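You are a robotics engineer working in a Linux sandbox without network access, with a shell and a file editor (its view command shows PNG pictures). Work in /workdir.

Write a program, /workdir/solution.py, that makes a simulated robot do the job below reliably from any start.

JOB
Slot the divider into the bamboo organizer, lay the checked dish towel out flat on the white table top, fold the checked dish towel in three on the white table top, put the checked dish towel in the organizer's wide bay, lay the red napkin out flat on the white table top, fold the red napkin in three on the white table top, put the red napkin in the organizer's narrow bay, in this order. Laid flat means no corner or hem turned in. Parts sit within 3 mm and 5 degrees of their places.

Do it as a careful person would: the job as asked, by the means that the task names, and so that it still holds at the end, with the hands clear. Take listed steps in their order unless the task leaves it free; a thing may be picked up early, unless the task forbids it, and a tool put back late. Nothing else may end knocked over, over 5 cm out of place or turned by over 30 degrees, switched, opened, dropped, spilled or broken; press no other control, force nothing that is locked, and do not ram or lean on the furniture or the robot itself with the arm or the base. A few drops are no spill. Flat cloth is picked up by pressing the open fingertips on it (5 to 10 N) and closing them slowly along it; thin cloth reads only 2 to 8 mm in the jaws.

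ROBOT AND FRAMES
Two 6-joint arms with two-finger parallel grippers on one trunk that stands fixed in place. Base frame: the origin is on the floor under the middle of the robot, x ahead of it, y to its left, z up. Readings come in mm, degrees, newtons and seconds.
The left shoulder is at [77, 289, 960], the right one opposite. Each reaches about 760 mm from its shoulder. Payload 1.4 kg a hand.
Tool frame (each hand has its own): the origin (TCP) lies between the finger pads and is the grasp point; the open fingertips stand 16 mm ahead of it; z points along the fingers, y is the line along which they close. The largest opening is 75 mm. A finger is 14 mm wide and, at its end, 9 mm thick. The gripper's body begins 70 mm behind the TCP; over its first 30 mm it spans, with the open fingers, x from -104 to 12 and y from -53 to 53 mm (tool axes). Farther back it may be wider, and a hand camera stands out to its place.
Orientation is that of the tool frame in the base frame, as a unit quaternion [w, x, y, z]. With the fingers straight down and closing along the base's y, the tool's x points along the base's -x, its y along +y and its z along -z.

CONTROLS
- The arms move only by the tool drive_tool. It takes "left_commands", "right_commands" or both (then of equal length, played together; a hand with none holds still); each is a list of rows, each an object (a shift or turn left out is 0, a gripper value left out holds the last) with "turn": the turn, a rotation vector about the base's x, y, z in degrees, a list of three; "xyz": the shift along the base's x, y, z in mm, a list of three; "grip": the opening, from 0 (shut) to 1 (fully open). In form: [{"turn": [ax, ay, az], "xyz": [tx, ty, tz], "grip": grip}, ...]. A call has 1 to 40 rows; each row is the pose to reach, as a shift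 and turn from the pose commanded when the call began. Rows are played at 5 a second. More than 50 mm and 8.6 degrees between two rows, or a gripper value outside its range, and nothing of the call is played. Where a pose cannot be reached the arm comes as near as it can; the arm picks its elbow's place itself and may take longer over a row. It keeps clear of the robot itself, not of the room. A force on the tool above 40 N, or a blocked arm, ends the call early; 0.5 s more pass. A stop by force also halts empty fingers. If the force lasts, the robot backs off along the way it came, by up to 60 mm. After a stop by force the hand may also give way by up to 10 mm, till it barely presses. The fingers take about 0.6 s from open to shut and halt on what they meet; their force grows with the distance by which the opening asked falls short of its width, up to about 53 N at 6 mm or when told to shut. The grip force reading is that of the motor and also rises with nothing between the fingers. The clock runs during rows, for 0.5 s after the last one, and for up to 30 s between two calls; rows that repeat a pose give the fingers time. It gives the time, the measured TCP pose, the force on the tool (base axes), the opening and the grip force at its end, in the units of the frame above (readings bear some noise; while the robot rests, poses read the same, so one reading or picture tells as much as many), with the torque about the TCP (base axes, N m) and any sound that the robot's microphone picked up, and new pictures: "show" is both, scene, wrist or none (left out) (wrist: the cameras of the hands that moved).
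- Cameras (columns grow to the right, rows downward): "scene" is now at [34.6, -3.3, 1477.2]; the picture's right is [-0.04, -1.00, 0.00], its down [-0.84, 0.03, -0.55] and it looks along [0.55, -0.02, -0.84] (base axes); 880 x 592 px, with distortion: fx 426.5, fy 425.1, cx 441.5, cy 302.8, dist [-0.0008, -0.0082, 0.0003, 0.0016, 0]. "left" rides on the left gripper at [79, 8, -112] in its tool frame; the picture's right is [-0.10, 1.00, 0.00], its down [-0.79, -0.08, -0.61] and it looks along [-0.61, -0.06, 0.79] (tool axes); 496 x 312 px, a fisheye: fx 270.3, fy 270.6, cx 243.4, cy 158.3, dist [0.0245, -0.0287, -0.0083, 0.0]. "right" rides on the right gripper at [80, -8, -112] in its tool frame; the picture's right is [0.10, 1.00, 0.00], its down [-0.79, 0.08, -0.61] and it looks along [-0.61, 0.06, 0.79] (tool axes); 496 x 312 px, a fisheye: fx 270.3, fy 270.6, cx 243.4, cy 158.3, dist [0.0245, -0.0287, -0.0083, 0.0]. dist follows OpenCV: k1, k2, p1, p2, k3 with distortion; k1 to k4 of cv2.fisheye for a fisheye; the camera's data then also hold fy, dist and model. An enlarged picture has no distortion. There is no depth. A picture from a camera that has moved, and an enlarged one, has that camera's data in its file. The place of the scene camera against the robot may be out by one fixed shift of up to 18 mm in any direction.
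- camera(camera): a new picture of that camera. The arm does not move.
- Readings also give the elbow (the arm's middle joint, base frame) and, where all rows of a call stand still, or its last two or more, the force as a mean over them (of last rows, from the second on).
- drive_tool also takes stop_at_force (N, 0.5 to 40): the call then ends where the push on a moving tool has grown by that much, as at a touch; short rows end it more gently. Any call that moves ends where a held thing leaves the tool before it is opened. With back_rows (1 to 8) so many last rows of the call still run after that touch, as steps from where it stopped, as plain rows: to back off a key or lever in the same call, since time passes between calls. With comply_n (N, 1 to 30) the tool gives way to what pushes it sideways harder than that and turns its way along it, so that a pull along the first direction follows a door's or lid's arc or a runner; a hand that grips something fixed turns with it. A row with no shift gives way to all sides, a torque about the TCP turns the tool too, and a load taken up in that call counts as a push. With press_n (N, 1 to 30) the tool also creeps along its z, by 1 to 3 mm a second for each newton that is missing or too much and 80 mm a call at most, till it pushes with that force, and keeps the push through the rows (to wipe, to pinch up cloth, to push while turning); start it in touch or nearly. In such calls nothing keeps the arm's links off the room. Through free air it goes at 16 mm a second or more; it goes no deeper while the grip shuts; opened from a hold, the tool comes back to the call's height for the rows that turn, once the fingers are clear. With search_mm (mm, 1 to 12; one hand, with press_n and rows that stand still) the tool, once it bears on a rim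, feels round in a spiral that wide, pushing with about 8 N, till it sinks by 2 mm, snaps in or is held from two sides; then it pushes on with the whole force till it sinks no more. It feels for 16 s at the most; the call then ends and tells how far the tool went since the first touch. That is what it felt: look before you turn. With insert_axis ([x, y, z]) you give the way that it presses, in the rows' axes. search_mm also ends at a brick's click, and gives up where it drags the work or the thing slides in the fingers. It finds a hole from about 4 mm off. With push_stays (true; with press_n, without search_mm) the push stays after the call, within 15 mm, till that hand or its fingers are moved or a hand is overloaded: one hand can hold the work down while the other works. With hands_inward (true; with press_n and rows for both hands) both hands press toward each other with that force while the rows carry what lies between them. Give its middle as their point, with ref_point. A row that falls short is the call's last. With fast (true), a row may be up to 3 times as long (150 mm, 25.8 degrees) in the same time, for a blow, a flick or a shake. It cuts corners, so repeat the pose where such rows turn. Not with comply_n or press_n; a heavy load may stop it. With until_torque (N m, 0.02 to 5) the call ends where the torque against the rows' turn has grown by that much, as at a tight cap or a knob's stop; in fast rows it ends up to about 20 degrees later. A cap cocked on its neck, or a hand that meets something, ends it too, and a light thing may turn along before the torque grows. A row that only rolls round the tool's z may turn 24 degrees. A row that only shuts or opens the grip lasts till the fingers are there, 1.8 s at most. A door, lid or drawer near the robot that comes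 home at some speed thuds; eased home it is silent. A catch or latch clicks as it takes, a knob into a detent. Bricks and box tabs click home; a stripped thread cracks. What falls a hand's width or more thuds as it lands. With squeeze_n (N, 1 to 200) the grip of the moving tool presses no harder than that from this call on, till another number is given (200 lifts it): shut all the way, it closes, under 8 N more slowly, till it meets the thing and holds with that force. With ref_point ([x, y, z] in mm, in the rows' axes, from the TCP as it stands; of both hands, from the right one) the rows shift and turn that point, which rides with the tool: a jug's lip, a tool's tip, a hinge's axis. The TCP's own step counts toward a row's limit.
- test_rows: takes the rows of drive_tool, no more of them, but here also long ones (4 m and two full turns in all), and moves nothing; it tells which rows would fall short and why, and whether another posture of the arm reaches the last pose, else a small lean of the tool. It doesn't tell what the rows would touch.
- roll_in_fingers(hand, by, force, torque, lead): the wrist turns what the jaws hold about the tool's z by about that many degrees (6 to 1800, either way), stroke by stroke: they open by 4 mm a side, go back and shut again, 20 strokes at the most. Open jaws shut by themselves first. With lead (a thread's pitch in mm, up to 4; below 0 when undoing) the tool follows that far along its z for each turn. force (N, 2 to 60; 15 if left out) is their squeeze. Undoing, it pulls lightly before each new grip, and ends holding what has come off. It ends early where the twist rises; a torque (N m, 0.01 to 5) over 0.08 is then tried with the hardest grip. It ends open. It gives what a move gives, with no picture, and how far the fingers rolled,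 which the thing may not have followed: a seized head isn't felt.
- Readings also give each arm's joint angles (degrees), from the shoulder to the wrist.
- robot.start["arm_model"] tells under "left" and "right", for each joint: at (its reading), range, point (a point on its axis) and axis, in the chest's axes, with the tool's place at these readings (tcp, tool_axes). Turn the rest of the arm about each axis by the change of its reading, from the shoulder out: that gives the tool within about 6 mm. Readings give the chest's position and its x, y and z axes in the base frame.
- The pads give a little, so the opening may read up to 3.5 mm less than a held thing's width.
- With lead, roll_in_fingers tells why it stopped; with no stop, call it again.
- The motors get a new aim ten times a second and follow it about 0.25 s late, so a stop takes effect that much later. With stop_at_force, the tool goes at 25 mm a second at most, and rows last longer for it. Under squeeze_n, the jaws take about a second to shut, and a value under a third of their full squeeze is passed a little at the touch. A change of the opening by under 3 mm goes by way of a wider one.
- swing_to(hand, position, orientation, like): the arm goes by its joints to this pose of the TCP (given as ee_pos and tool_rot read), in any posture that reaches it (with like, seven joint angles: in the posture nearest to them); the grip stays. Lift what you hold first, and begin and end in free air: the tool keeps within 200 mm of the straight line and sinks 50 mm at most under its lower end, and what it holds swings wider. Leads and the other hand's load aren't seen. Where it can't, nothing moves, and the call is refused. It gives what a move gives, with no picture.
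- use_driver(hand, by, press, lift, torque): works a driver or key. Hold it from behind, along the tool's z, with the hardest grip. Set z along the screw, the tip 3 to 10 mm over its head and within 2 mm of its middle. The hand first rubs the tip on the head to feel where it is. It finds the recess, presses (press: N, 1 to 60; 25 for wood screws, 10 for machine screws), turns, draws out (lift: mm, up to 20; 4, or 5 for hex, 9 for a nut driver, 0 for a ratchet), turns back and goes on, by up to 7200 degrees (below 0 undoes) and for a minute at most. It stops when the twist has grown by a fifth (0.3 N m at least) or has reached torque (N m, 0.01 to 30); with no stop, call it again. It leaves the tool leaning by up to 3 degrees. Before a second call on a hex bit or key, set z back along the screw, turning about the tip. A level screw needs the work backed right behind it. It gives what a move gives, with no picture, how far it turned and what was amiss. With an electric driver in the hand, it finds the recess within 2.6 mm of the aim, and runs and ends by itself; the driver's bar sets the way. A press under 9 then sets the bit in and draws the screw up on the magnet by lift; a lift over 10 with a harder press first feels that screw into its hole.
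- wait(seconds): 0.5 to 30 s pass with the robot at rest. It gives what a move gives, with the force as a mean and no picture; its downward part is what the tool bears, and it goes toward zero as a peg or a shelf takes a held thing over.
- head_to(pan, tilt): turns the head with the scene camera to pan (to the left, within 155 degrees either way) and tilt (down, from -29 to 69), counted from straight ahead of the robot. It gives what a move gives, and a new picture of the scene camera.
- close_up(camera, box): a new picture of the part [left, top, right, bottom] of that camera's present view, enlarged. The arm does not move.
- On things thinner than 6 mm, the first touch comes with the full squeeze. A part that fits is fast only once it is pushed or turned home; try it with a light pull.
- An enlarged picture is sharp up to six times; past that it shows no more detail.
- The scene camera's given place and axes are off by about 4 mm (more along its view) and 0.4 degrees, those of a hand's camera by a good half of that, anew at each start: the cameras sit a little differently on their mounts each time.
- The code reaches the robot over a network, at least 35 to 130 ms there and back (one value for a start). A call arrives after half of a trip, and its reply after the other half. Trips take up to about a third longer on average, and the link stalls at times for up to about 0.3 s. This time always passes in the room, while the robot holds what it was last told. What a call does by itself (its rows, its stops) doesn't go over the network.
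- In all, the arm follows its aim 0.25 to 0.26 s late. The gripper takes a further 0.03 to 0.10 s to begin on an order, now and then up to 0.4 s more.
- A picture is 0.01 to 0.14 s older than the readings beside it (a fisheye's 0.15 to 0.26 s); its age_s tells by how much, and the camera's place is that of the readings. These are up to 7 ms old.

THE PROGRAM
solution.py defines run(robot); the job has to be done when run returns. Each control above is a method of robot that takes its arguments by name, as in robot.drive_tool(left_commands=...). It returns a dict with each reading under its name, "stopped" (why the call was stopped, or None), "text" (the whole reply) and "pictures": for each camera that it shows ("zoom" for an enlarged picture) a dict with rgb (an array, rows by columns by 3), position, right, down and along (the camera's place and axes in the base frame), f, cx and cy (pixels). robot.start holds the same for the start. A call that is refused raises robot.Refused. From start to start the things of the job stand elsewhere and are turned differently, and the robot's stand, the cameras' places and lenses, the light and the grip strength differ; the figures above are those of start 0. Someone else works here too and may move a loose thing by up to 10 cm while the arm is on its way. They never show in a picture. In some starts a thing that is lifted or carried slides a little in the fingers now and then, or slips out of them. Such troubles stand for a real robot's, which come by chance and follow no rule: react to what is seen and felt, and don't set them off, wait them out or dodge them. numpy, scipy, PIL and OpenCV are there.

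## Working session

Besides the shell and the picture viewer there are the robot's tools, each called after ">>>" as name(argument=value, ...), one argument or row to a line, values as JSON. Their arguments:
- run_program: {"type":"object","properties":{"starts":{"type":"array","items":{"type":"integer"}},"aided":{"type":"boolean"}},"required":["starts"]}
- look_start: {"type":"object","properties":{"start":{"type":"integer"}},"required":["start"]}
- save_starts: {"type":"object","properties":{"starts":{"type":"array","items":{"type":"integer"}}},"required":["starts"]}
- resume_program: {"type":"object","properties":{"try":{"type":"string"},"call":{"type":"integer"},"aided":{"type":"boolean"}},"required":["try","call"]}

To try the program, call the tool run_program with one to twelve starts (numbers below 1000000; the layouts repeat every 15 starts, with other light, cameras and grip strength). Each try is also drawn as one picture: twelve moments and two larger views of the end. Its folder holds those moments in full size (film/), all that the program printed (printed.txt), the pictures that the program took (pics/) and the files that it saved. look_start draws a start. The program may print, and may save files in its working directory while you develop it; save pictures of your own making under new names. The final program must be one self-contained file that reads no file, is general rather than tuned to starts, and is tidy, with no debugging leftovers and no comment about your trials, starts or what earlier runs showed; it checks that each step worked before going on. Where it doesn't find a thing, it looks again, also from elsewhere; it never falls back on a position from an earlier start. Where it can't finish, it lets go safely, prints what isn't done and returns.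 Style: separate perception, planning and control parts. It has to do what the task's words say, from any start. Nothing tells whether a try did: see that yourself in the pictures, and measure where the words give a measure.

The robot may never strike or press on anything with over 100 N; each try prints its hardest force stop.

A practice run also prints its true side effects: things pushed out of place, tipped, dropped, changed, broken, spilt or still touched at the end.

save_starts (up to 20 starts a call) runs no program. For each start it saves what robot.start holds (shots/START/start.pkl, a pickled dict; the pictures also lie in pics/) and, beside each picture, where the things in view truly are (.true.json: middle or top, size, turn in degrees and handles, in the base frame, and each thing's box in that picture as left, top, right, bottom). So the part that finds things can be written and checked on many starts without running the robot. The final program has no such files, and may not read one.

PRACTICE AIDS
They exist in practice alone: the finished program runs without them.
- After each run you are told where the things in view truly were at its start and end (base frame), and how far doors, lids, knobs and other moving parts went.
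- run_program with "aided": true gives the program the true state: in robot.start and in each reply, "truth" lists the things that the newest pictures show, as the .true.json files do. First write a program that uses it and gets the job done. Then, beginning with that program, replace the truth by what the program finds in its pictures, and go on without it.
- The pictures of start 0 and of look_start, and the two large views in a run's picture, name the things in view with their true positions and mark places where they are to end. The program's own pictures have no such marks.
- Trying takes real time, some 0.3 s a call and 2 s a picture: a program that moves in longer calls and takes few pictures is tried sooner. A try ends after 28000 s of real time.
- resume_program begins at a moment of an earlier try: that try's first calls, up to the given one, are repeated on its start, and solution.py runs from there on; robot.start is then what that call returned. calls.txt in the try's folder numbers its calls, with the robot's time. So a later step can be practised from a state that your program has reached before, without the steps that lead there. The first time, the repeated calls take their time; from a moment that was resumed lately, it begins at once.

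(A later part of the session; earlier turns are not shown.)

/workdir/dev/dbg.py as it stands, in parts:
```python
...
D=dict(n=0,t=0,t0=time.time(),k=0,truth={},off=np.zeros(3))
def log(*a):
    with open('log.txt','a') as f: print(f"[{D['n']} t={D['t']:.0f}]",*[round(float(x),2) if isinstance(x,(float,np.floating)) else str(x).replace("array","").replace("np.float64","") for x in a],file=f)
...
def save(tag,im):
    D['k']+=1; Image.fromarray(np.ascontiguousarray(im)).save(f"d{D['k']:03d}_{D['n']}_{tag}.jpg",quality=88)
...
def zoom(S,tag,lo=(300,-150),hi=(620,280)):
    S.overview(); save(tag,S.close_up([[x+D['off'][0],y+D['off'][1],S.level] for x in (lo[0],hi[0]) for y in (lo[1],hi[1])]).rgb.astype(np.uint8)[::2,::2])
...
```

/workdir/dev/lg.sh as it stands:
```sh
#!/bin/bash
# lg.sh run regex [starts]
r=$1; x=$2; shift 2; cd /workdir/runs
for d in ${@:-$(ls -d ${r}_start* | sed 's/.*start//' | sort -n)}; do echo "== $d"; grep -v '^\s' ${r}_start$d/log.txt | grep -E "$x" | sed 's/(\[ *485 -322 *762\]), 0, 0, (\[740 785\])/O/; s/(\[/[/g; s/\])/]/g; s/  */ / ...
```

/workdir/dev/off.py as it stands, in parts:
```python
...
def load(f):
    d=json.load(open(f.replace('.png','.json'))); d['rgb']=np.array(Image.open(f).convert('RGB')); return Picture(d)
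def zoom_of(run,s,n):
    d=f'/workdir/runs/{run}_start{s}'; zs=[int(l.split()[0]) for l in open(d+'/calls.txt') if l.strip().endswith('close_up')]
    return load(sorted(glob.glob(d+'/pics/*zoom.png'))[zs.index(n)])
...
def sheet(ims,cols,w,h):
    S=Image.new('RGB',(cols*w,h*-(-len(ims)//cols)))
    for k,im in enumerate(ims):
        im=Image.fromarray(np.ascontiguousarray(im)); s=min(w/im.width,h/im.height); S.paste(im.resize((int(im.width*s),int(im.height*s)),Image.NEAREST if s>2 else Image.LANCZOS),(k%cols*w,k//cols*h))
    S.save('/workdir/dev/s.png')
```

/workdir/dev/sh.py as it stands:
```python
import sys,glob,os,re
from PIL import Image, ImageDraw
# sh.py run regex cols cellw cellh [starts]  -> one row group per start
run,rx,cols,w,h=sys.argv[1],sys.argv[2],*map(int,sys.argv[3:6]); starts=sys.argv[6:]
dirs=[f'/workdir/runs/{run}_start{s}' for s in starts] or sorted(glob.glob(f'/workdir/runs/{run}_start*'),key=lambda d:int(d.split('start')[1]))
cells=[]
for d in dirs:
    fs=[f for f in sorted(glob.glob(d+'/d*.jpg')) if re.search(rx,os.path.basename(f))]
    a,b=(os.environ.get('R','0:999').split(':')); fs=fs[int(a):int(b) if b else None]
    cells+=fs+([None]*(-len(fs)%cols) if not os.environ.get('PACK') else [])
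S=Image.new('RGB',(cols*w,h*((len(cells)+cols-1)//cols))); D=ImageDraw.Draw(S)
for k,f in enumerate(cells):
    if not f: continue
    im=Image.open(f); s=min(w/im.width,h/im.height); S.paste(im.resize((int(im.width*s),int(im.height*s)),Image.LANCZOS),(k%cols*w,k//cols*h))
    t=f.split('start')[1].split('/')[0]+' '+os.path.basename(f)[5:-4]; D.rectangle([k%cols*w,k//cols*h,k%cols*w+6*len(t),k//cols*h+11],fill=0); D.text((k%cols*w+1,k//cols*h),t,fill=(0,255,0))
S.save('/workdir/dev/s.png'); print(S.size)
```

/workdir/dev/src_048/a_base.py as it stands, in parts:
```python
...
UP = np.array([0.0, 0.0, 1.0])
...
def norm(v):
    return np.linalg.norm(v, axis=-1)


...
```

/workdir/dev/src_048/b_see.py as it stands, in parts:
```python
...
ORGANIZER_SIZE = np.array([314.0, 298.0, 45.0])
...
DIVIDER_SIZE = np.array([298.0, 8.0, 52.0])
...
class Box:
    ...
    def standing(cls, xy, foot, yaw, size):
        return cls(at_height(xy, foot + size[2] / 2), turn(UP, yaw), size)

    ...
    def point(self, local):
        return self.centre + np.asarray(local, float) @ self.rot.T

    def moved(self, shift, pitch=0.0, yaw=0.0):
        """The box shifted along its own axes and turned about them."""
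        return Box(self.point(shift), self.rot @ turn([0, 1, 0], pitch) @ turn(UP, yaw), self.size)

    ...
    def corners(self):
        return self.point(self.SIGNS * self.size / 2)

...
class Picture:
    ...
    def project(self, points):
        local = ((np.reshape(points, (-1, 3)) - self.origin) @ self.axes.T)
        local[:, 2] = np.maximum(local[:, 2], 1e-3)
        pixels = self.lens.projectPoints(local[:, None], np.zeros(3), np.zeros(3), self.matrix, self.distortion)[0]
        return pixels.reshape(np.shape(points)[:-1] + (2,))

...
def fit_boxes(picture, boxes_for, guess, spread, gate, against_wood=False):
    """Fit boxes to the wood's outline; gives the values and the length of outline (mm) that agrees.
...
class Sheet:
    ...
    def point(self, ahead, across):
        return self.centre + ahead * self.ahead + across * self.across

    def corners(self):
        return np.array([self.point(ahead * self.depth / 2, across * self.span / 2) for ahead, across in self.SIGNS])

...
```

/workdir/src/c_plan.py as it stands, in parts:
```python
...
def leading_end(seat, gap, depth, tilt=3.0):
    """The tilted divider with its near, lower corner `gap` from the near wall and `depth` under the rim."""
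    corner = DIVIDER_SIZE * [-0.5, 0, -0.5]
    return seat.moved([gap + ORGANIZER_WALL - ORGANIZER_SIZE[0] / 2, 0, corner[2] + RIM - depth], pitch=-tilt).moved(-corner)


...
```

```bash
cd /workdir; for s in 3005 3008; do echo == $s; grep -v ' cal ' runs/051_start$s/log.txt | sed -n '7,36p' | cut -c1-170; done; echo == 3006; grep -v 'organizer \[' runs/051_start3006/log.txt | sed -n '3,52p' | cut -c1-210
```

```text
== 3005
[49 t=59] recentre [  3.8 -16.    3.7] [-5.2  7.9 -0.2]
[54 t=66] divider fit [ 0.3 -0.1 -0. ] 284.44 meas [652.2  32.3 772. ] -70.21 0.02 true None None None
[59 t=80] closed 7.7 [ 1.3 -0.6 -2.2]
[63 t=86] organizer [ 484.9 -321.9] -0.37 754.96
[71 t=97] divider fit [-3.6  0.5 -0. ] 386.72 meas [ 481.5 -343.3  821.9] -1.41 -0.01 true None None None
[74 t=102] led [10.2  0.7  1.5]
[75 t=104] led [ 1.9  1.9 -2.8]
[75 t=104] lead [-1.6 -0.2 -1.3] 7.7
[79 t=108] pressed 6 [-4.4  1.1 10.8]
[79 t=108] press [-2.6 -0.2  5.6] 7.6
[85 t=114] organizer [ 474.7 -321.8] -0.7 769.13
[88 t=118] organizer [ 474.7 -321.9] -0.58 327.89
[89 t=118] organizer [ 425.  -310.2] 7.2 45.78
[89 t=118] SETBACK the organizer is not in view
[92 t=120] organizer [ 474.  -306.6] -0.52 218.17
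[92 t=120] SETBACK the organizer is not in view
[95 t=122] organizer [ 474.  -315.6] -0.67 460.52
[96 t=122] organizer [ 474.  -315.8] -0.52 408.06
[96 t=122] SETBACK the organizer is not in view
[99 t=124] organizer [ 476.1 -321.4] -0.64 349.62
[99 t=124] SETBACK the organizer is not in view
[106 t=134] organizer [ 474.8 -321.8] -0.72 1006.35
[106 t=134] divider fit [-1.3  0.5 -0.2] 29.7 meas [ 473.  -354.3  790.8] -0.45 7.47 true None None None
[106 t=134] divider fit [-2.4 -0.1  0. ] 48.34 meas [ 472.  -354.9  771. ] -0.59 0.01 true None None None
[106 t=134] divider fit [-2.3  0.5  0.3] 57.42 meas [ 472.1 -354.3  791.3] -0.51 -7.48 true None None None
[106 t=134] divider fit [-4.2  0.3 -0.6] 27.59 meas [ 470.3 -344.6  790.4] -1.05 7.49 true None None None
[106 t=134] divider fit [ 1.3  1.5 -0. ] 48.14 meas [ 475.8 -343.3  771. ] -0.18 0.0 true None None None
[106 t=134] divider fit [-6.9  0.2  0.9] 33.51 meas [ 467.6 -344.7  791.9] -0.79 -7.45 true None None None
[106 t=134] divider fit [-3.8 -0.3 -0.5] 27.47 meas [ 470.8 -335.1  790.5] -0.92 7.48 true None None None
[106 t=134] divider fit [-5.5 -1.   0. ] 43.94 meas [ 469.1 -335.8  771. ] -1.19 0.01 true None None None
== 3008
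[49 t=61] recentre [-7.4 -8.9  3.1] [-4.7  2.7 -1.1]
[54 t=67] divider fit [0. 0. 0.] 549.05 meas [617.   18.4 772. ] -88.57 0.0 true None None None
[59 t=76] closed 7.3 [ 1.  -1.7  2.7]
[63 t=83] organizer [ 485.1 -322. ] -0.11 700.84
[70 t=92] divider fit [-5.8  1.6 -0.1] 285.94 meas [ 477.8 -342.4  825.2] -0.38 0.23 true None None None
[73 t=98] led [7.2 0.6 1.1]
[74 t=100] led [3.7 0.2 1.2]
[74 t=100] lead [ 2.5  1.2 -0.3] 7.3
[78 t=105] pressed 6 [-5.3  1.2 15.6]
[78 t=105] press [-3.3  1.1  4.9] 7.3
[84 t=111] organizer [ 480.6 -322.5] -0.16 710.8
[87 t=115] organizer [ 480.5 -306.7] -0.28 232.95
[88 t=115] organizer [ 429.3 -312.1] 6.21 38.79
[88 t=115] SETBACK the organizer is not in view
[91 t=117] organizer [ 480.5 -304.8] -0.29 213.74
[91 t=117] SETBACK the organizer is not in view
[94 t=119] organizer [ 480.9 -323.6] -0.12 486.5
[95 t=119] organizer [ 426.7 -323.5] -0.03 296.78
[95 t=119] SETBACK the organizer is not in view
[98 t=122] organizer [ 480.1 -301.5] -0.27 218.01
[98 t=122] SETBACK the organizer is not in view
[105 t=132] organizer [ 480.4 -322.5] -0.2 944.93
[105 t=132] divider fit [-1.2  0.  -0.2] 39.52 meas [ 479.1 -355.5  790.8] 0.11 7.47 true None None None
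[105 t=132] divider fit [-2.2 -0.3  0. ] 66.35 meas [ 478.1 -355.8  771. ] 0.01 -0.01 true None None None
[105 t=132] divider fit [-2.1  0.6  0.3] 53.35 meas [ 478.2 -354.9  791.3] -0.04 -7.47 true None None None
[105 t=132] divider fit [-5.3 -0.1 -0.7] 39.34 meas [ 475.  -345.6  790.3] -0.19 7.48 true None None None
[105 t=132] divider fit [-0.1  1.9 -0. ] 50.05 meas [ 480.2 -343.6  771. ] 0.56 0.0 true None None None
[105 t=132] divider fit [-6.   0.1  0.8] 25.57 meas [ 474.4 -345.4  791.8] -0.26 -7.46 true None None None
[105 t=132] divider fit [-5.9 -0.1 -0.8] 33.29 meas [ 474.4 -335.6  790.2] -0.52 7.49 true None None None
[105 t=132] divider fit [-6.2 -0.7  0. ] 57.81 meas [ 474.1 -336.2  771. ] -0.61 0.01 true None None None
== 3006
[46 t=58] cal left [ 0.1  0.4  0.1  3.3  2.3 -0.5 19.9 -0.6 -3.8  0.4 -0.  -0.3]
[51 t=62] recentre [13.   4.2 -7.2] [-1.5 -0.   2.2]
[56 t=68] divider fit [-0.  0. -0.] 546.66 meas [611.6  18.9 772. ] 88.46 0.0 true None None None
[61 t=82] closed 7.9 [ 1.3  0.4 -1.3]
[73 t=100] divider fit [-10.7   1.8  -0. ] 323.33 meas [ 473.9 -342.8  824.1] -0.28 0.02 true None None None
[76 t=105] led [ 9.8 -0.4  2.7]
[77 t=107] led [0.5 0.2 0.3]
[77 t=107] lead [ 2.9 -0.4 -0.8] 7.2
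[81 t=112] pressed 6 [-5.9  1.4 13.7]
[81 t=112] press [-1.9 -0.4  5.3] 7.2
[91 t=122] SETBACK the organizer is not in view
[94 t=124] SETBACK the organizer is not in view
[112 t=146] divider fit [-4.   0.4 -0. ] 97.64 meas [ 465.9 -345.1  824.3] 0.12 -0.05 true None None None
[112 t=146] SETBACK the divider is not seen in the hand
[118 t=153] divider fit [-1.6  0.5 -0.2] 246.45 meas [ 470.3 -355.   790.8] 0.58 7.45 true None None None
[118 t=153] divider fit [ 7.8  1.5 -0. ] 154.92 meas [ 479.6 -354.   771. ] -0.33 -0.01 true None None None
[118 t=153] divider fit [ 3.8  1.1 -0.5] 232.43 meas [ 475.7 -354.4  790.5] -1.29 -7.45 true None None None
[118 t=153] divider fit [-2.7  0.3 -0.4] 307.25 meas [ 469.2 -345.3  790.6] -0.99 7.5 true None None None
[118 t=153] divider fit [-1.2 -0.3 -0. ] 472.99 meas [ 470.7 -345.8  771. ] -0.5 -0.01 true None None None
[118 t=153] divider fit [-7.3  1.6  0.9] 215.47 meas [ 464.6 -343.9  791.9] -0.49 -7.48 true None None None
[118 t=153] divider fit [-6.8 -1.  -0.9] 236.43 meas [ 465.3 -336.5  790.1] 0.27 7.45 true None None None
[118 t=153] divider fit [-2.4 -3.5  0.1] 218.36 meas [ 469.6 -339.   771.1] -0.34 0.01 true None None None
[118 t=153] divider fit [-5.9 -0.6  0.8] 268.21 meas [ 466.2 -336.1  791.8] -1.91 -7.4 true None None None
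[118 t=153] divider fit [-5.5 -4.9  0. ] 40.23 meas [ 466.6 -327.4  771. ] 39.13 0.02 true None None None
[121 t=158] divider fit [-3.8 -0.2 -0. ] 433.94 meas [ 466.9 -346.   770.9] -0.62 -0.01 true None None None
[126 t=171] closed 7.5 [ 1.5 -1.  -1.9]
[138 t=186] divider fit [-0.3  2.1 -0. ] 326.61 meas [ 470.6 -343.1  823.2] -0.19 -0.25 true None None None
[141 t=192] led [ 7.4 -0.8  2.1]
[142 t=194] led [4.7 0.2 0.7]
[142 t=194] lead [ 2.4 -0.7  0.1] 7.5
[146 t=198] pressed 6 [-6.7 -0.4 -4.7]
[146 t=198] press [-1.2 -0.4  6.8] 8.0
[154 t=204] divider fit [-7.1 -0.1 -0. ] 434.65 meas [ 457.5 -343.7  771. ] -0.93 0.01 true None None None
[154 t=204] divider fit [0.4 0.  0. ] 265.61 meas [ 465.1 -343.6  791. ] -1.17 7.49 true None None None
[154 t=204] divider fit [-7.8  1.5  1. ] 225.24 meas [ 456.9 -342.1  792. ] -0.85 -7.49 true None None None
[154 t=204] seated [-7.1 -0.2 -0. ] 434.65 265.61
[155 t=204] keep s0
[157 t=204] look che cover 0.29 c [474.2  39.3] [129.3 196.2] yaw 18.92 slack inf fold 136.74 | true
[160 t=204] look che cover 0.3 c [476.8  40.9] [130.2 199.9] yaw 19.77 slack inf fold 135.79 | true
[160 t=204] slide {'left': (([399.9, 107.3]), ([317.9, 241.8])), 'right': (([425.4, -27.5]), ([ 317.1, -114.2]))}
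[165 t=215] match left [-4. -3.] 0.73 z -1.74 off [5.3 1.6]
[166 t=215] match right [ 5. -3.] 0.9 z -2.62 off [-5.3  3. ]
[174 t=226] look che cover 0.82 c [424.5  63.9] [234.2 338.3] yaw 0.14 slack inf fold 209.01 | true
[174 t=226] slide {'left': (([516.1, 184.4]), ([558. , 242.3])), 'right': (([554.1, -68.8]), ([ 551.9, -112.2]))}
[180 t=238] match left [-9.  2.] 0.91 z 1.06 off [ 9.6 -1.8]
[181 t=238] match right [ 6. -5.] 0.97 z -0.34 off [-5.3  3.3]
[190 t=252] look che cover 0.96 c [446.   68.3] [255.7 376.3] yaw -1.51 slack 24.4 fold 247.01 | true
[190 t=252] edge hang True
[190 t=252] slide {'left': (([523.2, 234.9]), ([517. , 231.2])), 'right': (([ 513.9, -100.6]), ([ 516.6, -104.1]))}
[195 t=261] match left [-11.  -1.] 0.93 z 1.27 off [10.5  0.8]
```

```bash
cd /workdir; W=150 dev/lg.sh 051 'led|pressed|seated' | cut -c1-100 | awk '{printf "%s | ", $0} /seated|==/{print ""}' | sed -E 's/\[[0-9]+ t=[0-9]+\] //g; s/ +/ /g' | cut -c1-420; echo; R=0:2 PACK=1 python3 dev/sh.py 051 'lead|press' 4 400 290 3005 3006 3008 3007 3000 3010
```

```text
== 3000 | 
led [ 5.7 -1. 1.2] | led [4.2 0.1 1.3] | pressed 6 [-6.4 0.4 -1.7] | seated [-1.4 0.5 -0. ] 384.6 254.12 | 
== 3005 | 
led [10.2 0.7 1.5] | led [ 1.9 1.9 -2.8] | pressed 6 [-4.4 1.1 10.8] | == 3006 | 
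led [ 9.8 -0.4 2.7] | led [0.5 0.2 0.3] | pressed 6 [-5.9 1.4 13.7] | led [ 7.4 -0.8 2.1] | led [4.7 0.2 0.7] | pressed 6 [-6.7 -0.4 -4.7] | seated [-7.1 -0.2 -0. ] 434.65 265.61 | 
== 3007 | 
led [ 6.8 -0.5 2.8] | led [ 6. -0.1 3.1] | pressed 6 [ 0.4 -0.3 13.4] | led [6.1 0.1 3.8] | led [ 4.9 -0.6 2.7] | pressed 6 [-2.2 0.5 12.2] | led [1.7 0.6 0.7] | led [0.1 0.2 0.2] | pressed 6 [ 3.5 -0.6 17.6] | led [4.6 0.9 1.1] | led [4. 1. 1.2] | pressed 6 [-6.7 -0.7 -0.1] | seated [ 0.3 -0.7 -0. ] 353.37 230.82 | 
== 3008 | 
led [7.2 0.6 1.1] | led [3.7 0.2 1.2] | pressed 6 [-5.3 1.2 15.6] | == 3009 | 
led [ 7.1 -1.1 1.3] | led [ 4.3 -1.1 0.3] | pressed 6 [-6.7 0.8 -2.8] | seated [-4.6 0.4 -0. ] 406.47 232.87 | 
== 3010 | 
led [ 6.8 -0.1 2.6] | led [5.4 0.1 3.1] | pressed 6 [-6.9 0.1 -2.2] | seated [-2.5 -0.1 -0. ] 405.89 256.18 | 
== 3011 | 
led [ 6.3 -1.3 1.5] | led [ 5.2 -0.9 2. ] | pressed 6 [-4.6 0.5 -3.7] | seated [-1.1 0.2 -0. ] 496.43 306.18 | 

(1600, 870)
```

View /workdir/dev/s.png

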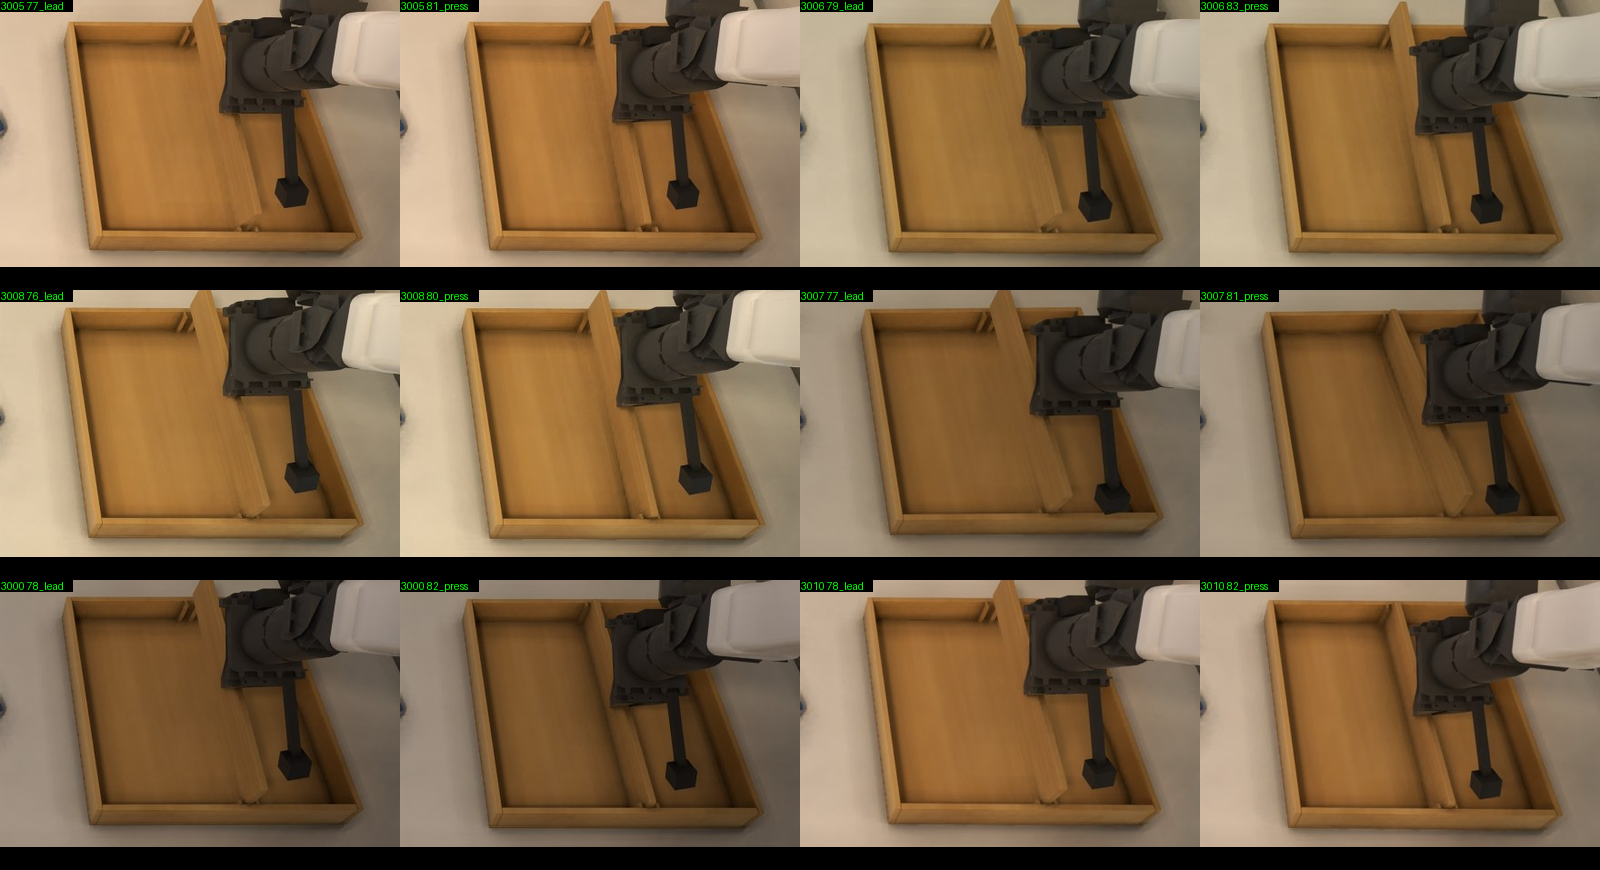

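```bash
cd /workdir; cat > dev/t50.py <<'E'
exec(open('dev/off.py').read())
ims=[]
def crop(p,pt,r,k):
    u=p.project(np.array(pt,float)); im=p.rgb.astype(np.uint8); u=u.astype(int); c=im[max(u[1]-r,0):u[1]+r,max(u[0]-r,0):u[0]+r]
    c=np.clip((c-c.min())*255.0/(c.max()-c.min()),0,255).astype(np.uint8); return cv2.resize(c,None,fx=k,fy=k,interpolation=cv2.INTER_CUBIC)
for s in (3005,3006):
    d=f'runs/051_start{s}'; z=sorted(glob.glob(d+'/pics/*zoom.png')); p=load(z[0]); v,ag=fit_boxes(p,lambda v:[Box.standing(v[:2],v[3],v[2],ORGANIZER_SIZE)],[485,-322,0,740],[20,20,5,15],30); o=np.r_[v[:2]-[485,-322],v[3]-740]
    zs=[int(l.split()[0]) for l in open(d+'/calls.txt') if l.strip().endswith('close_up')]
    for n in (zs[0],)+((77,81) if s==3005 else (79,83)):
        p=zoom_of('051',s,n); ims+=[crop(p,np.array([630,-345,785])+o,50,4),crop(p,np.array([340,-345,790])+o,50,4)]
sheet(ims,6,260,260)
E
python3 dev/t50.py
```

```text
(no output)
```

View /workdir/dev/s.png

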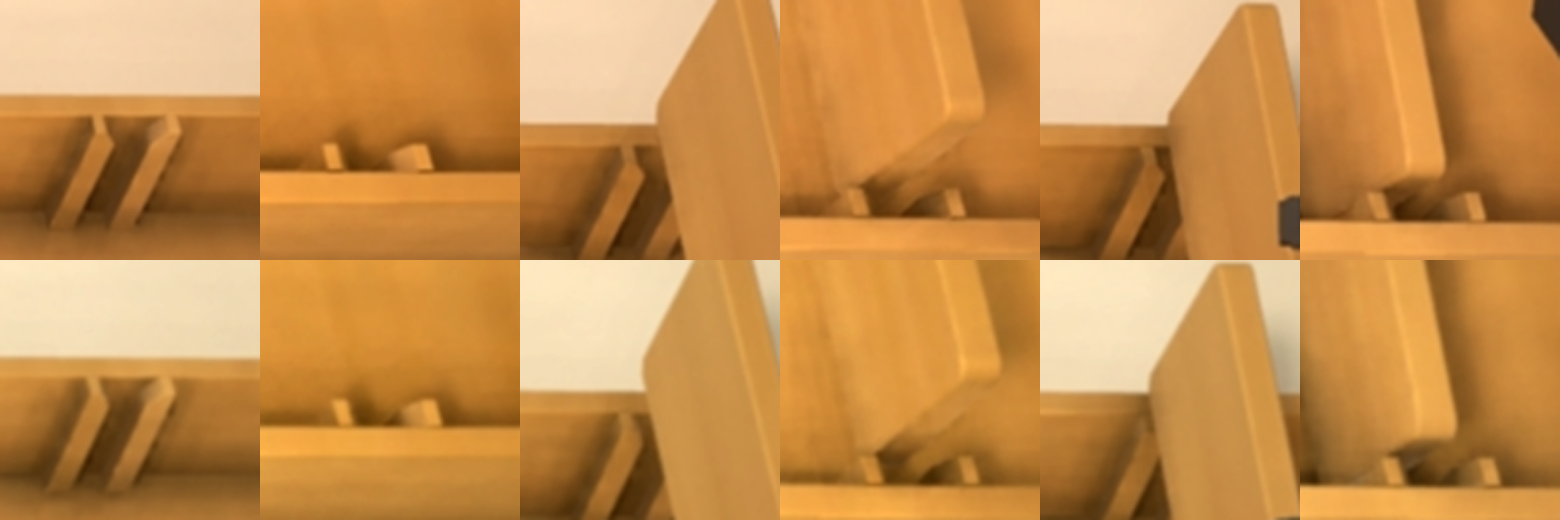

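```bash
cd /workdir; cat > dev/t50.py <<'E'
exec(open('dev/off.py').read())
ims=[]
def crop(p,pt,r,k,boxes):
    u=p.project(np.array(pt,float)); im=p.rgb.astype(np.uint8); u=np.maximum(u.astype(int)-r,0); c=im[u[1]:u[1]+2*r,u[0]:u[0]+2*r]
    c=np.clip((c-c.min())*255.0/(c.max()-c.min()),0,255).astype(np.uint8); c=cv2.resize(c,None,fx=k,fy=k,interpolation=cv2.INTER_CUBIC)
    for b in boxes:
        q=b.corners()
        for i,j in Box.EDGES:
            for e in p.project(np.linspace(q[i],q[j],2+int(norm(q[i]-q[j])/3))): cv2.circle(c,tuple(np.round((e-u+0.5)*k-0.5).astype(int).tolist()),1,(0,255,0),-1)
    return c
run=sys.argv[1] if 0 else '051'
for s in (3005,3006,3008,3007,3000,3010,3009,3011):
    d=f'runs/{run}_start{s}'; z=sorted(glob.glob(d+'/pics/*zoom.png')); p=load(z[0]); v,ag=fit_boxes(p,lambda v:[Box.standing(v[:2],v[3],v[2],ORGANIZER_SIZE)],[485,-322,0,740],[20,20,5,15],30)
    n=int(sorted(glob.glob(d+'/d*lead.jpg'))[0].split('_')[-2]); p=zoom_of(run,s,n)
    v,ag=fit_boxes(p,lambda v:[Box.standing(v[:2],v[3],v[2],ORGANIZER_SIZE)],v,[20,20,5,0.01],20); org=Box.standing(v[:2],v[3],v[2],ORGANIZER_SIZE)
    seat=Box(org.point([0,-23,8.5]),org.rot,DIVIDER_SIZE); b=leading_end(seat,0,8)
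    ims+=[crop(p,b.point([149,0,0]),60,3,[b]),crop(p,b.point([-149,0,0]),60,3,[b])]
sheet(ims,4,360,360)
E
sed -i '1i import sys' dev/t50.py; python3 dev/t50.py
```

```text
(no output)
```

View /workdir/dev/s.png

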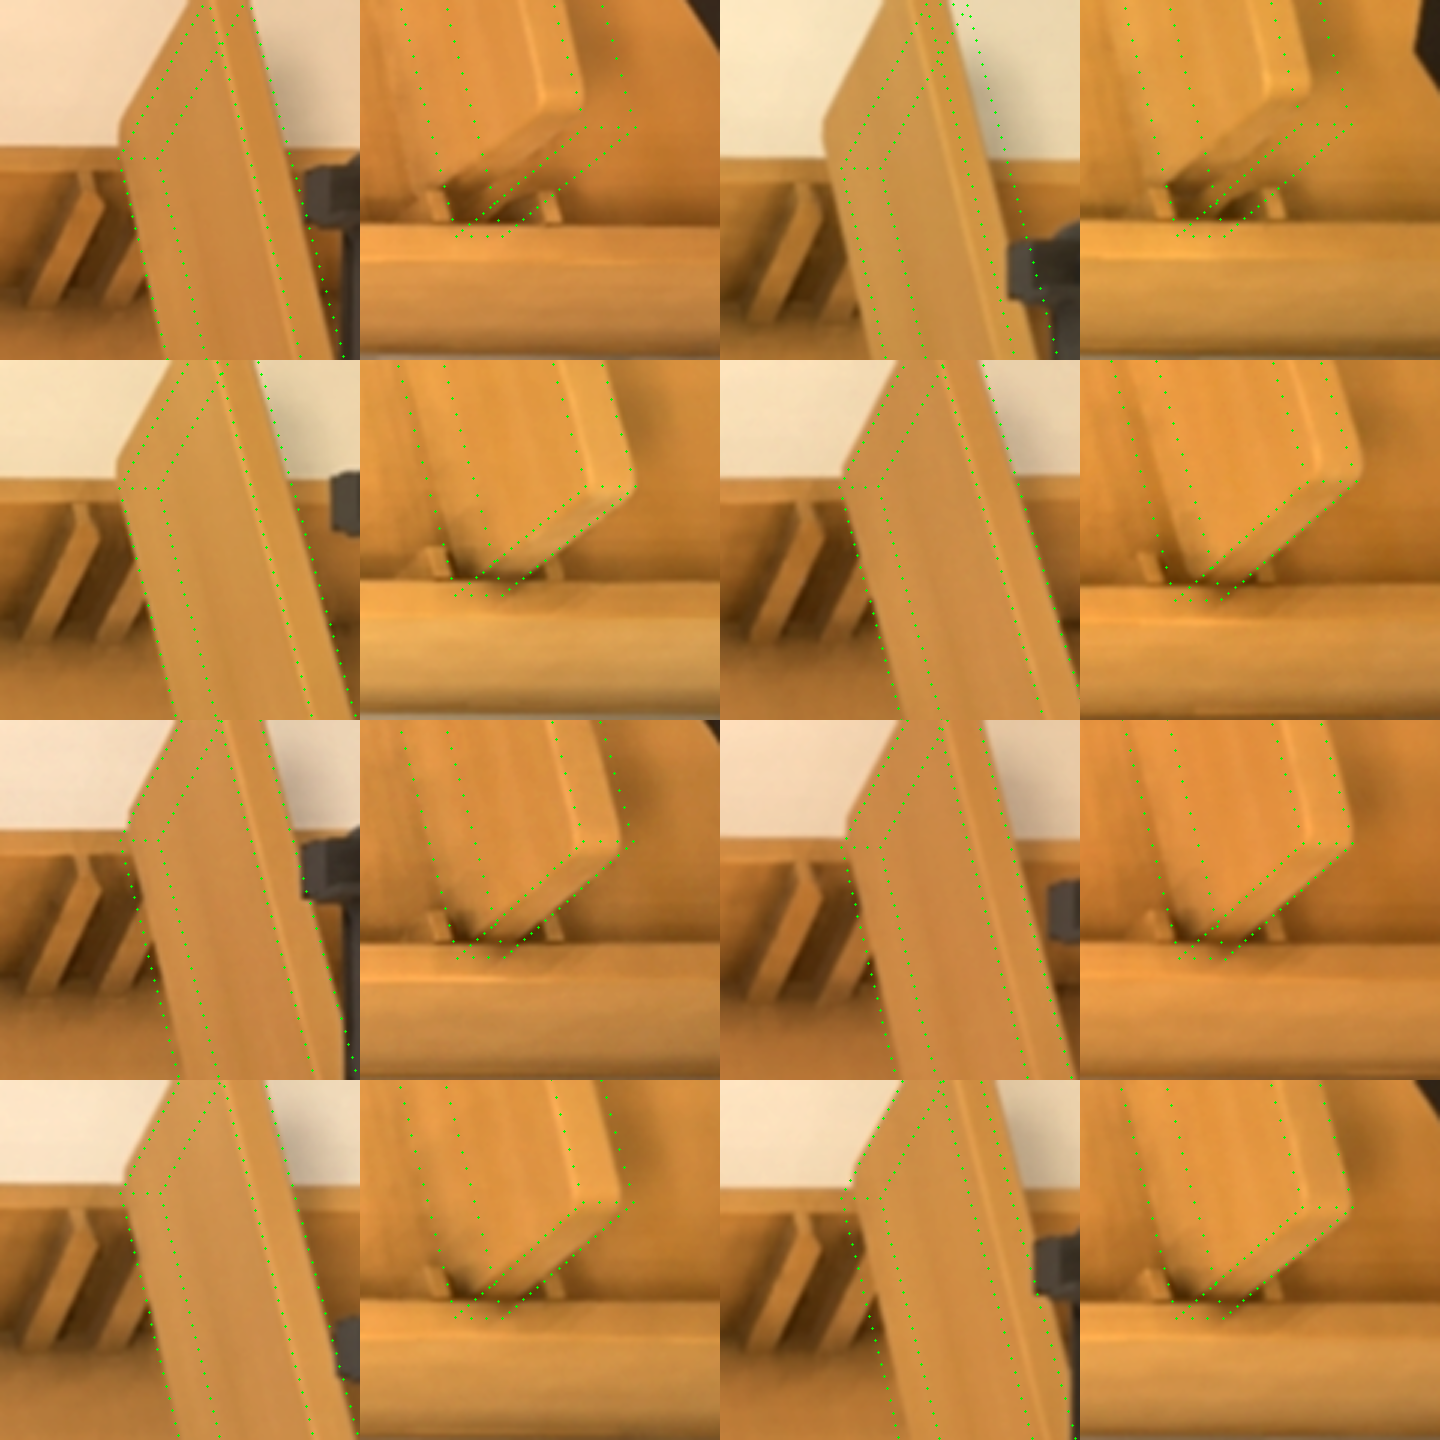

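```bash
cd /workdir; python3 - <<'E'
s=open('dev/t50.py').read()
a=s.index("for s in (3005")
s=s[:a]+'''for s,k,pitch in ((3008,0,-7.5),(3007,0,7.5),(3007,1,7.5),(3007,2,7.5)):
    d=f'runs/{run}_start{s}'; z=sorted(glob.glob(d+'/pics/*zoom.png')); p=load(z[0]); v,ag=fit_boxes(p,lambda v:[Box.standing(v[:2],v[3],v[2],ORGANIZER_SIZE)],[485,-322,0,740],[20,20,5,15],30)
    for tag in ('lead','press'):
        n=int(sorted(glob.glob(d+f'/d*{tag}.jpg'))[k].split('_')[-2]); p=zoom_of(run,s,n)
        v,ag=fit_boxes(p,lambda v:[Box.standing(v[:2],v[3],v[2],ORGANIZER_SIZE)],v,[20,20,5,0.01],20); org=Box.standing(v[:2],v[3],v[2],ORGANIZER_SIZE)
        seat=Box(org.point([0,-23,8.5]),org.rot,DIVIDER_SIZE); b=leading_end(seat,0,8) if tag=='lead' else seat.moved(UP*20,pitch)
        ims+=[crop(p,b.point([149,0,0]),60,3,[b]),crop(p,b.point([-149,0,0]),60,3,[b])]
sheet(ims,4,300,300)
'''
open('dev/t51.py','w').write(s)
E
python3 dev/t51.py; grep 'divider fit\|closed' runs/051_start3007/log.txt | head -7 | cut -c1-120
```

```text
[54 t=64] divider fit [ 1.1 -0.3 -0. ] 227.47 meas [700.8 -12.7 772. ] 63.51 -0.06 true None None None
[59 t=77] closed 7.4 [ 2.6 -1.8  3.8]
[71 t=94] divider fit [ 1.2 -1.1  0. ] 354.39 meas [ 485.6 -344.2  824.8] 1.01 0.25 true None None None
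[109 t=136] divider fit [-1.4  0.3 -0. ] 41.1 meas [ 480.5 -344.4  824.6] 0.76 -0.33 true None None None
[115 t=143] divider fit [-1.2  0.4 -0.2] 199.46 meas [ 478.7 -354.6  790.8] 0.77 7.47 true None None None
[115 t=143] divider fit [-1.3  0.7 -0. ] 275.91 meas [ 478.6 -354.4  771. ] 2.14 -0.05 true None None None
[115 t=143] divider fit [ 2.   0.6 -0.3] 27.92 meas [ 481.9 -354.5  790.7] 0.0 -7.46 true None None None
```

View /workdir/dev/s.png

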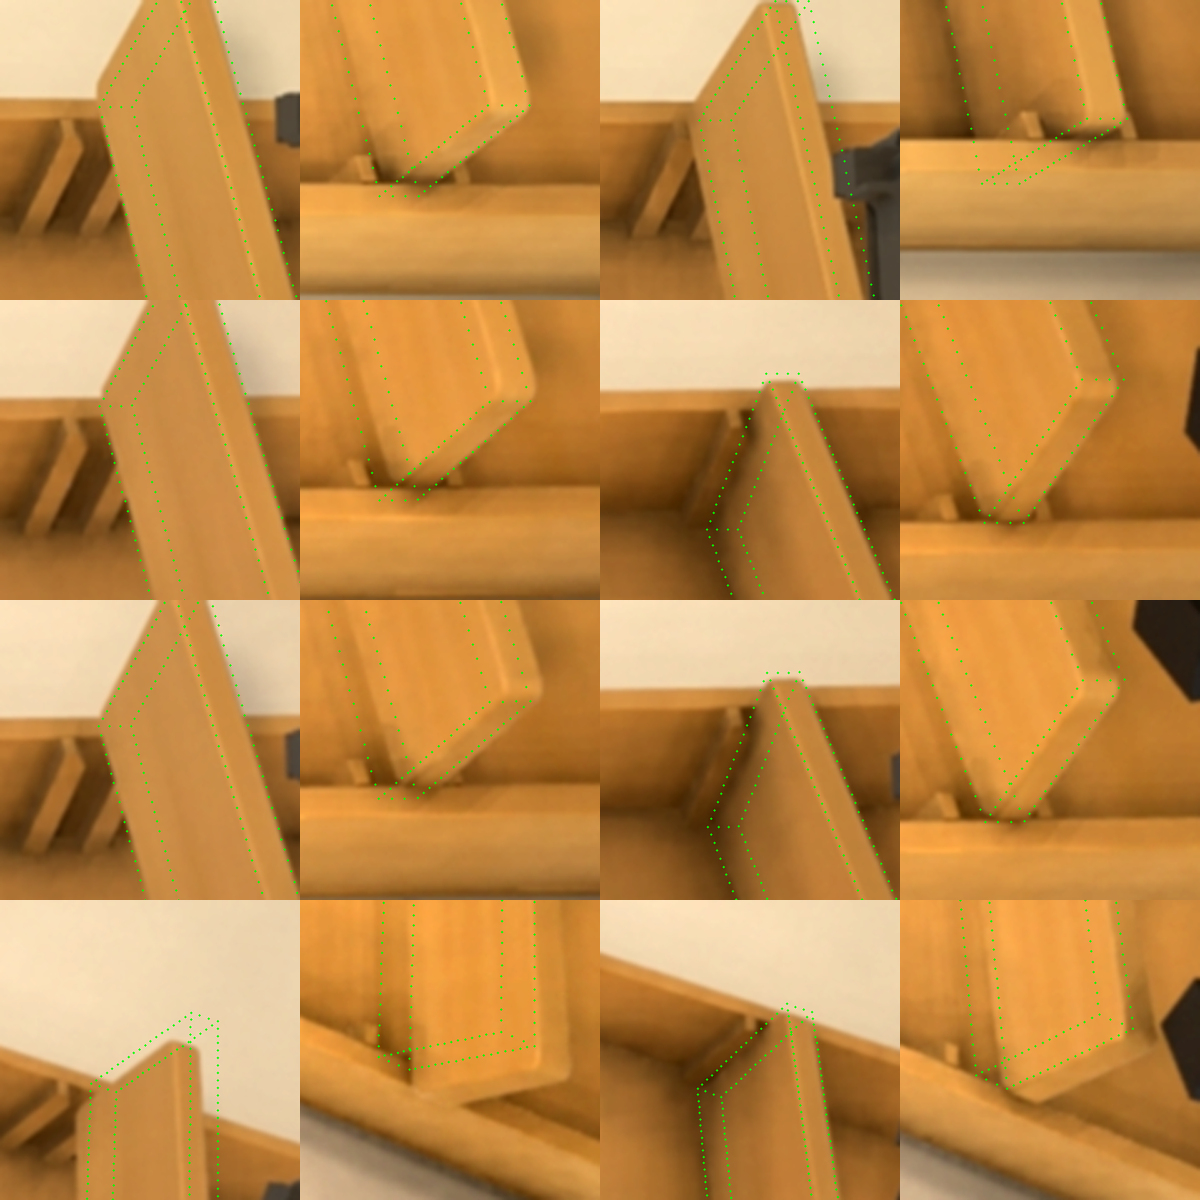

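```bash
cd /workdir; grep -v 'organizer \[' runs/051_start3006/log.txt | sed -n '53,64p' | cut -c1-210; grep -h 'SETBACK\|  !\|swing' runs/051_start30{00,07,09,10,11}/log.txt | cut -c1-170; grep -A4 -B6 'passed its limit' runs/051_start3009/log.txt | cut -c1-170 | head -14
```

```text
[196 t=261] match right [ 4. -3.] 0.95 z 0.03 off [-4.6  2.3]
[205 t=278] look che cover 1.02 c [436.7  63.4] [266.1 382.2] yaw -0.91 slack 4.83 fold 252.86 | true
[205 t=278] keep flatc
[205 t=278] fold {'left': (([557.8, 125.2]), -1, (32.0)), 'right': (([320.7, 128.9]), -1, (14.0))}
[205 t=278] SETBACK the arms find no way past each other
[207 t=278] look che cover 1.0 c [434.   62.9] [264.3 379.6] yaw -0.93 slack 5.97 fold 250.3 | true
[210 t=278] look che cover 1.02 c [436.7  63.4] [266.  382.2] yaw -0.9 slack 4.69 fold 252.9 | true
[210 t=278] keep flatc
[210 t=278] fold {'left': (([557.7, 125.2]), -1, (32.0)), 'right': (([320.7, 129. ]), -1, (14.0))}
[210 t=278] SETBACK the arms find no way past each other
[212 t=278] look che cover 1.0 c [434.   62.9] [264.4 379.6] yaw -0.93 slack 5.91 fold 250.3 | true
[215 t=278] look che cover 1.02 c [436.7  63.4] [266.1 382.2] yaw -0.91 slack 4.83 fold 252.83 | true
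[89 t=115] SETBACK the organizer is not in view
[93 t=117] SETBACK the organizer is not in view
[109 t=136] SETBACK the divider is not seen in the hand
[154 t=198] SETBACK the organizer is not in view
[157 t=200] SETBACK the organizer is not in view
[193 t=243] SETBACK the divider is not seen in the hand
[325 t=435]    ! stopped in row 13 (right hand): the held thing left the tool; the commanded pose is now the measured one
[462 t=651]    ! stopped in row 15 (right hand): the held thing left the tool; the commanded pose is now the measured one
[281 t=424]    ! stopped in row 15 (right hand): the held thing left the tool; the commanded pose is now the measured one
[291 t=441]    ! stopped in row 24 (right hand): the force on the tool passed its limit at 40 N (the readings are from after the stop); the commanded pose is now the meas
[291 t=441] SETBACK stopped in row 24 (right hand): the force on the tool passed its limit at 40 N (the readings are from after the stop); the commanded pose is now the m
[281 t=424]    ! stopped in row 15 (right hand): the held thing left the tool; the commanded pose is now the measured one
[283 t=425] clamped 2.8
[285 t=425] look red cover 0.23 c [437.7  66.8] [165.8  80.8] yaw 2.14 slack 163.12 fold 81.17 | true
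[285 t=425] hanging 221.79 bite 21.21
[289 t=435] organizer [ 478.  -321.6] -0.55 815.02
[290 t=435] hang 2.8
[291 t=441]    ! stopped in row 24 (right hand): the force on the tool passed its limit at 40 N (the readings are from after the stop); the commanded pose is now the meas
[291 t=441] SETBACK stopped in row 24 (right hand): the force on the tool passed its limit at 40 N (the readings are from after the stop); the commanded pose is now the m
[296 t=448] look red cover 0.22 c [ 436.8 -409. ] [184.7  68.4] yaw -1.45 slack 174.62 fold 62.28 | true
[297 t=448] organizer [ 478.  -321.8] -0.51 926.97
[298 t=448] look red cover 0.21 c [ 435.2 -407.2] [183.7  68.3] yaw -1.34 slack 174.69 fold 63.32 | true
[298 t=448] in bay 16.07 96.82 24.06 15.23 [68.3  0. ]
```

```bash
cd /workdir; cat dev/ends.py | head -20; cat > dev/ends2.py <<'E'
import sys,glob
from PIL import Image, ImageDraw
cols=int(sys.argv[1]); ds=[d for a in sys.argv[2:] for d in sorted(glob.glob(f'/workdir/runs/{a}*'))]; ds=[d for d in ds if 'Done' in open(d+'/printed.txt').read()]
w,h=400,330; S=Image.new('RGB',(cols*w,h*-(-len(ds)//cols))); D=ImageDraw.Draw(S)
for k,d in enumerate(ds):
    z=sorted(glob.glob(d+'/pics/*zoom.png')); dev=glob.glob(d+'/log.txt'); im=Image.open(z[-1] if dev else z[-2]); W,H=im.size; im=im.crop((int(W*.1),0,int(W*.9),H)).resize((w,h),Image.LANCZOS); S.paste(im,(k%cols*w,k//cols*h)); D.text((k%cols*w+1,k//cols*h),d.split('/')[-1],fill=(0,100,0))
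S.save('/workdir/dev/s.png')
E
python3 dev/ends2.py 3 048_ 051_
```

```text
import sys,glob,os
from PIL import Image, ImageDraw
run=sys.argv[1]; ds=sorted(glob.glob(f'/workdir/runs/{run}_start*'),key=lambda d:int(d.split('start')[1])); cols=int(sys.argv[2]) if len(sys.argv)>2 else 4
w=1600//cols; h=int(w*0.8); S=Image.new('RGB',(1600,h*-(-len(ds)//cols))); D=ImageDraw.Draw(S)
for i,d in enumerate(ds):
    f=sorted(glob.glob(d+'/pics/*zoom.png'),key=lambda f:int(os.path.basename(f).split('_')[0]))[-1]; im=Image.open(f); W,H=im.size
    S.paste(im.crop((W*0.08,0,W*0.92,H)).resize((w,h),Image.LANCZOS),(w*(i%cols),h*(i//cols))); D.text((w*(i%cols)+2,h*(i//cols)),d.split('start')[1],fill=(0,0,0))
S.save('/workdir/dev/s.png')
```

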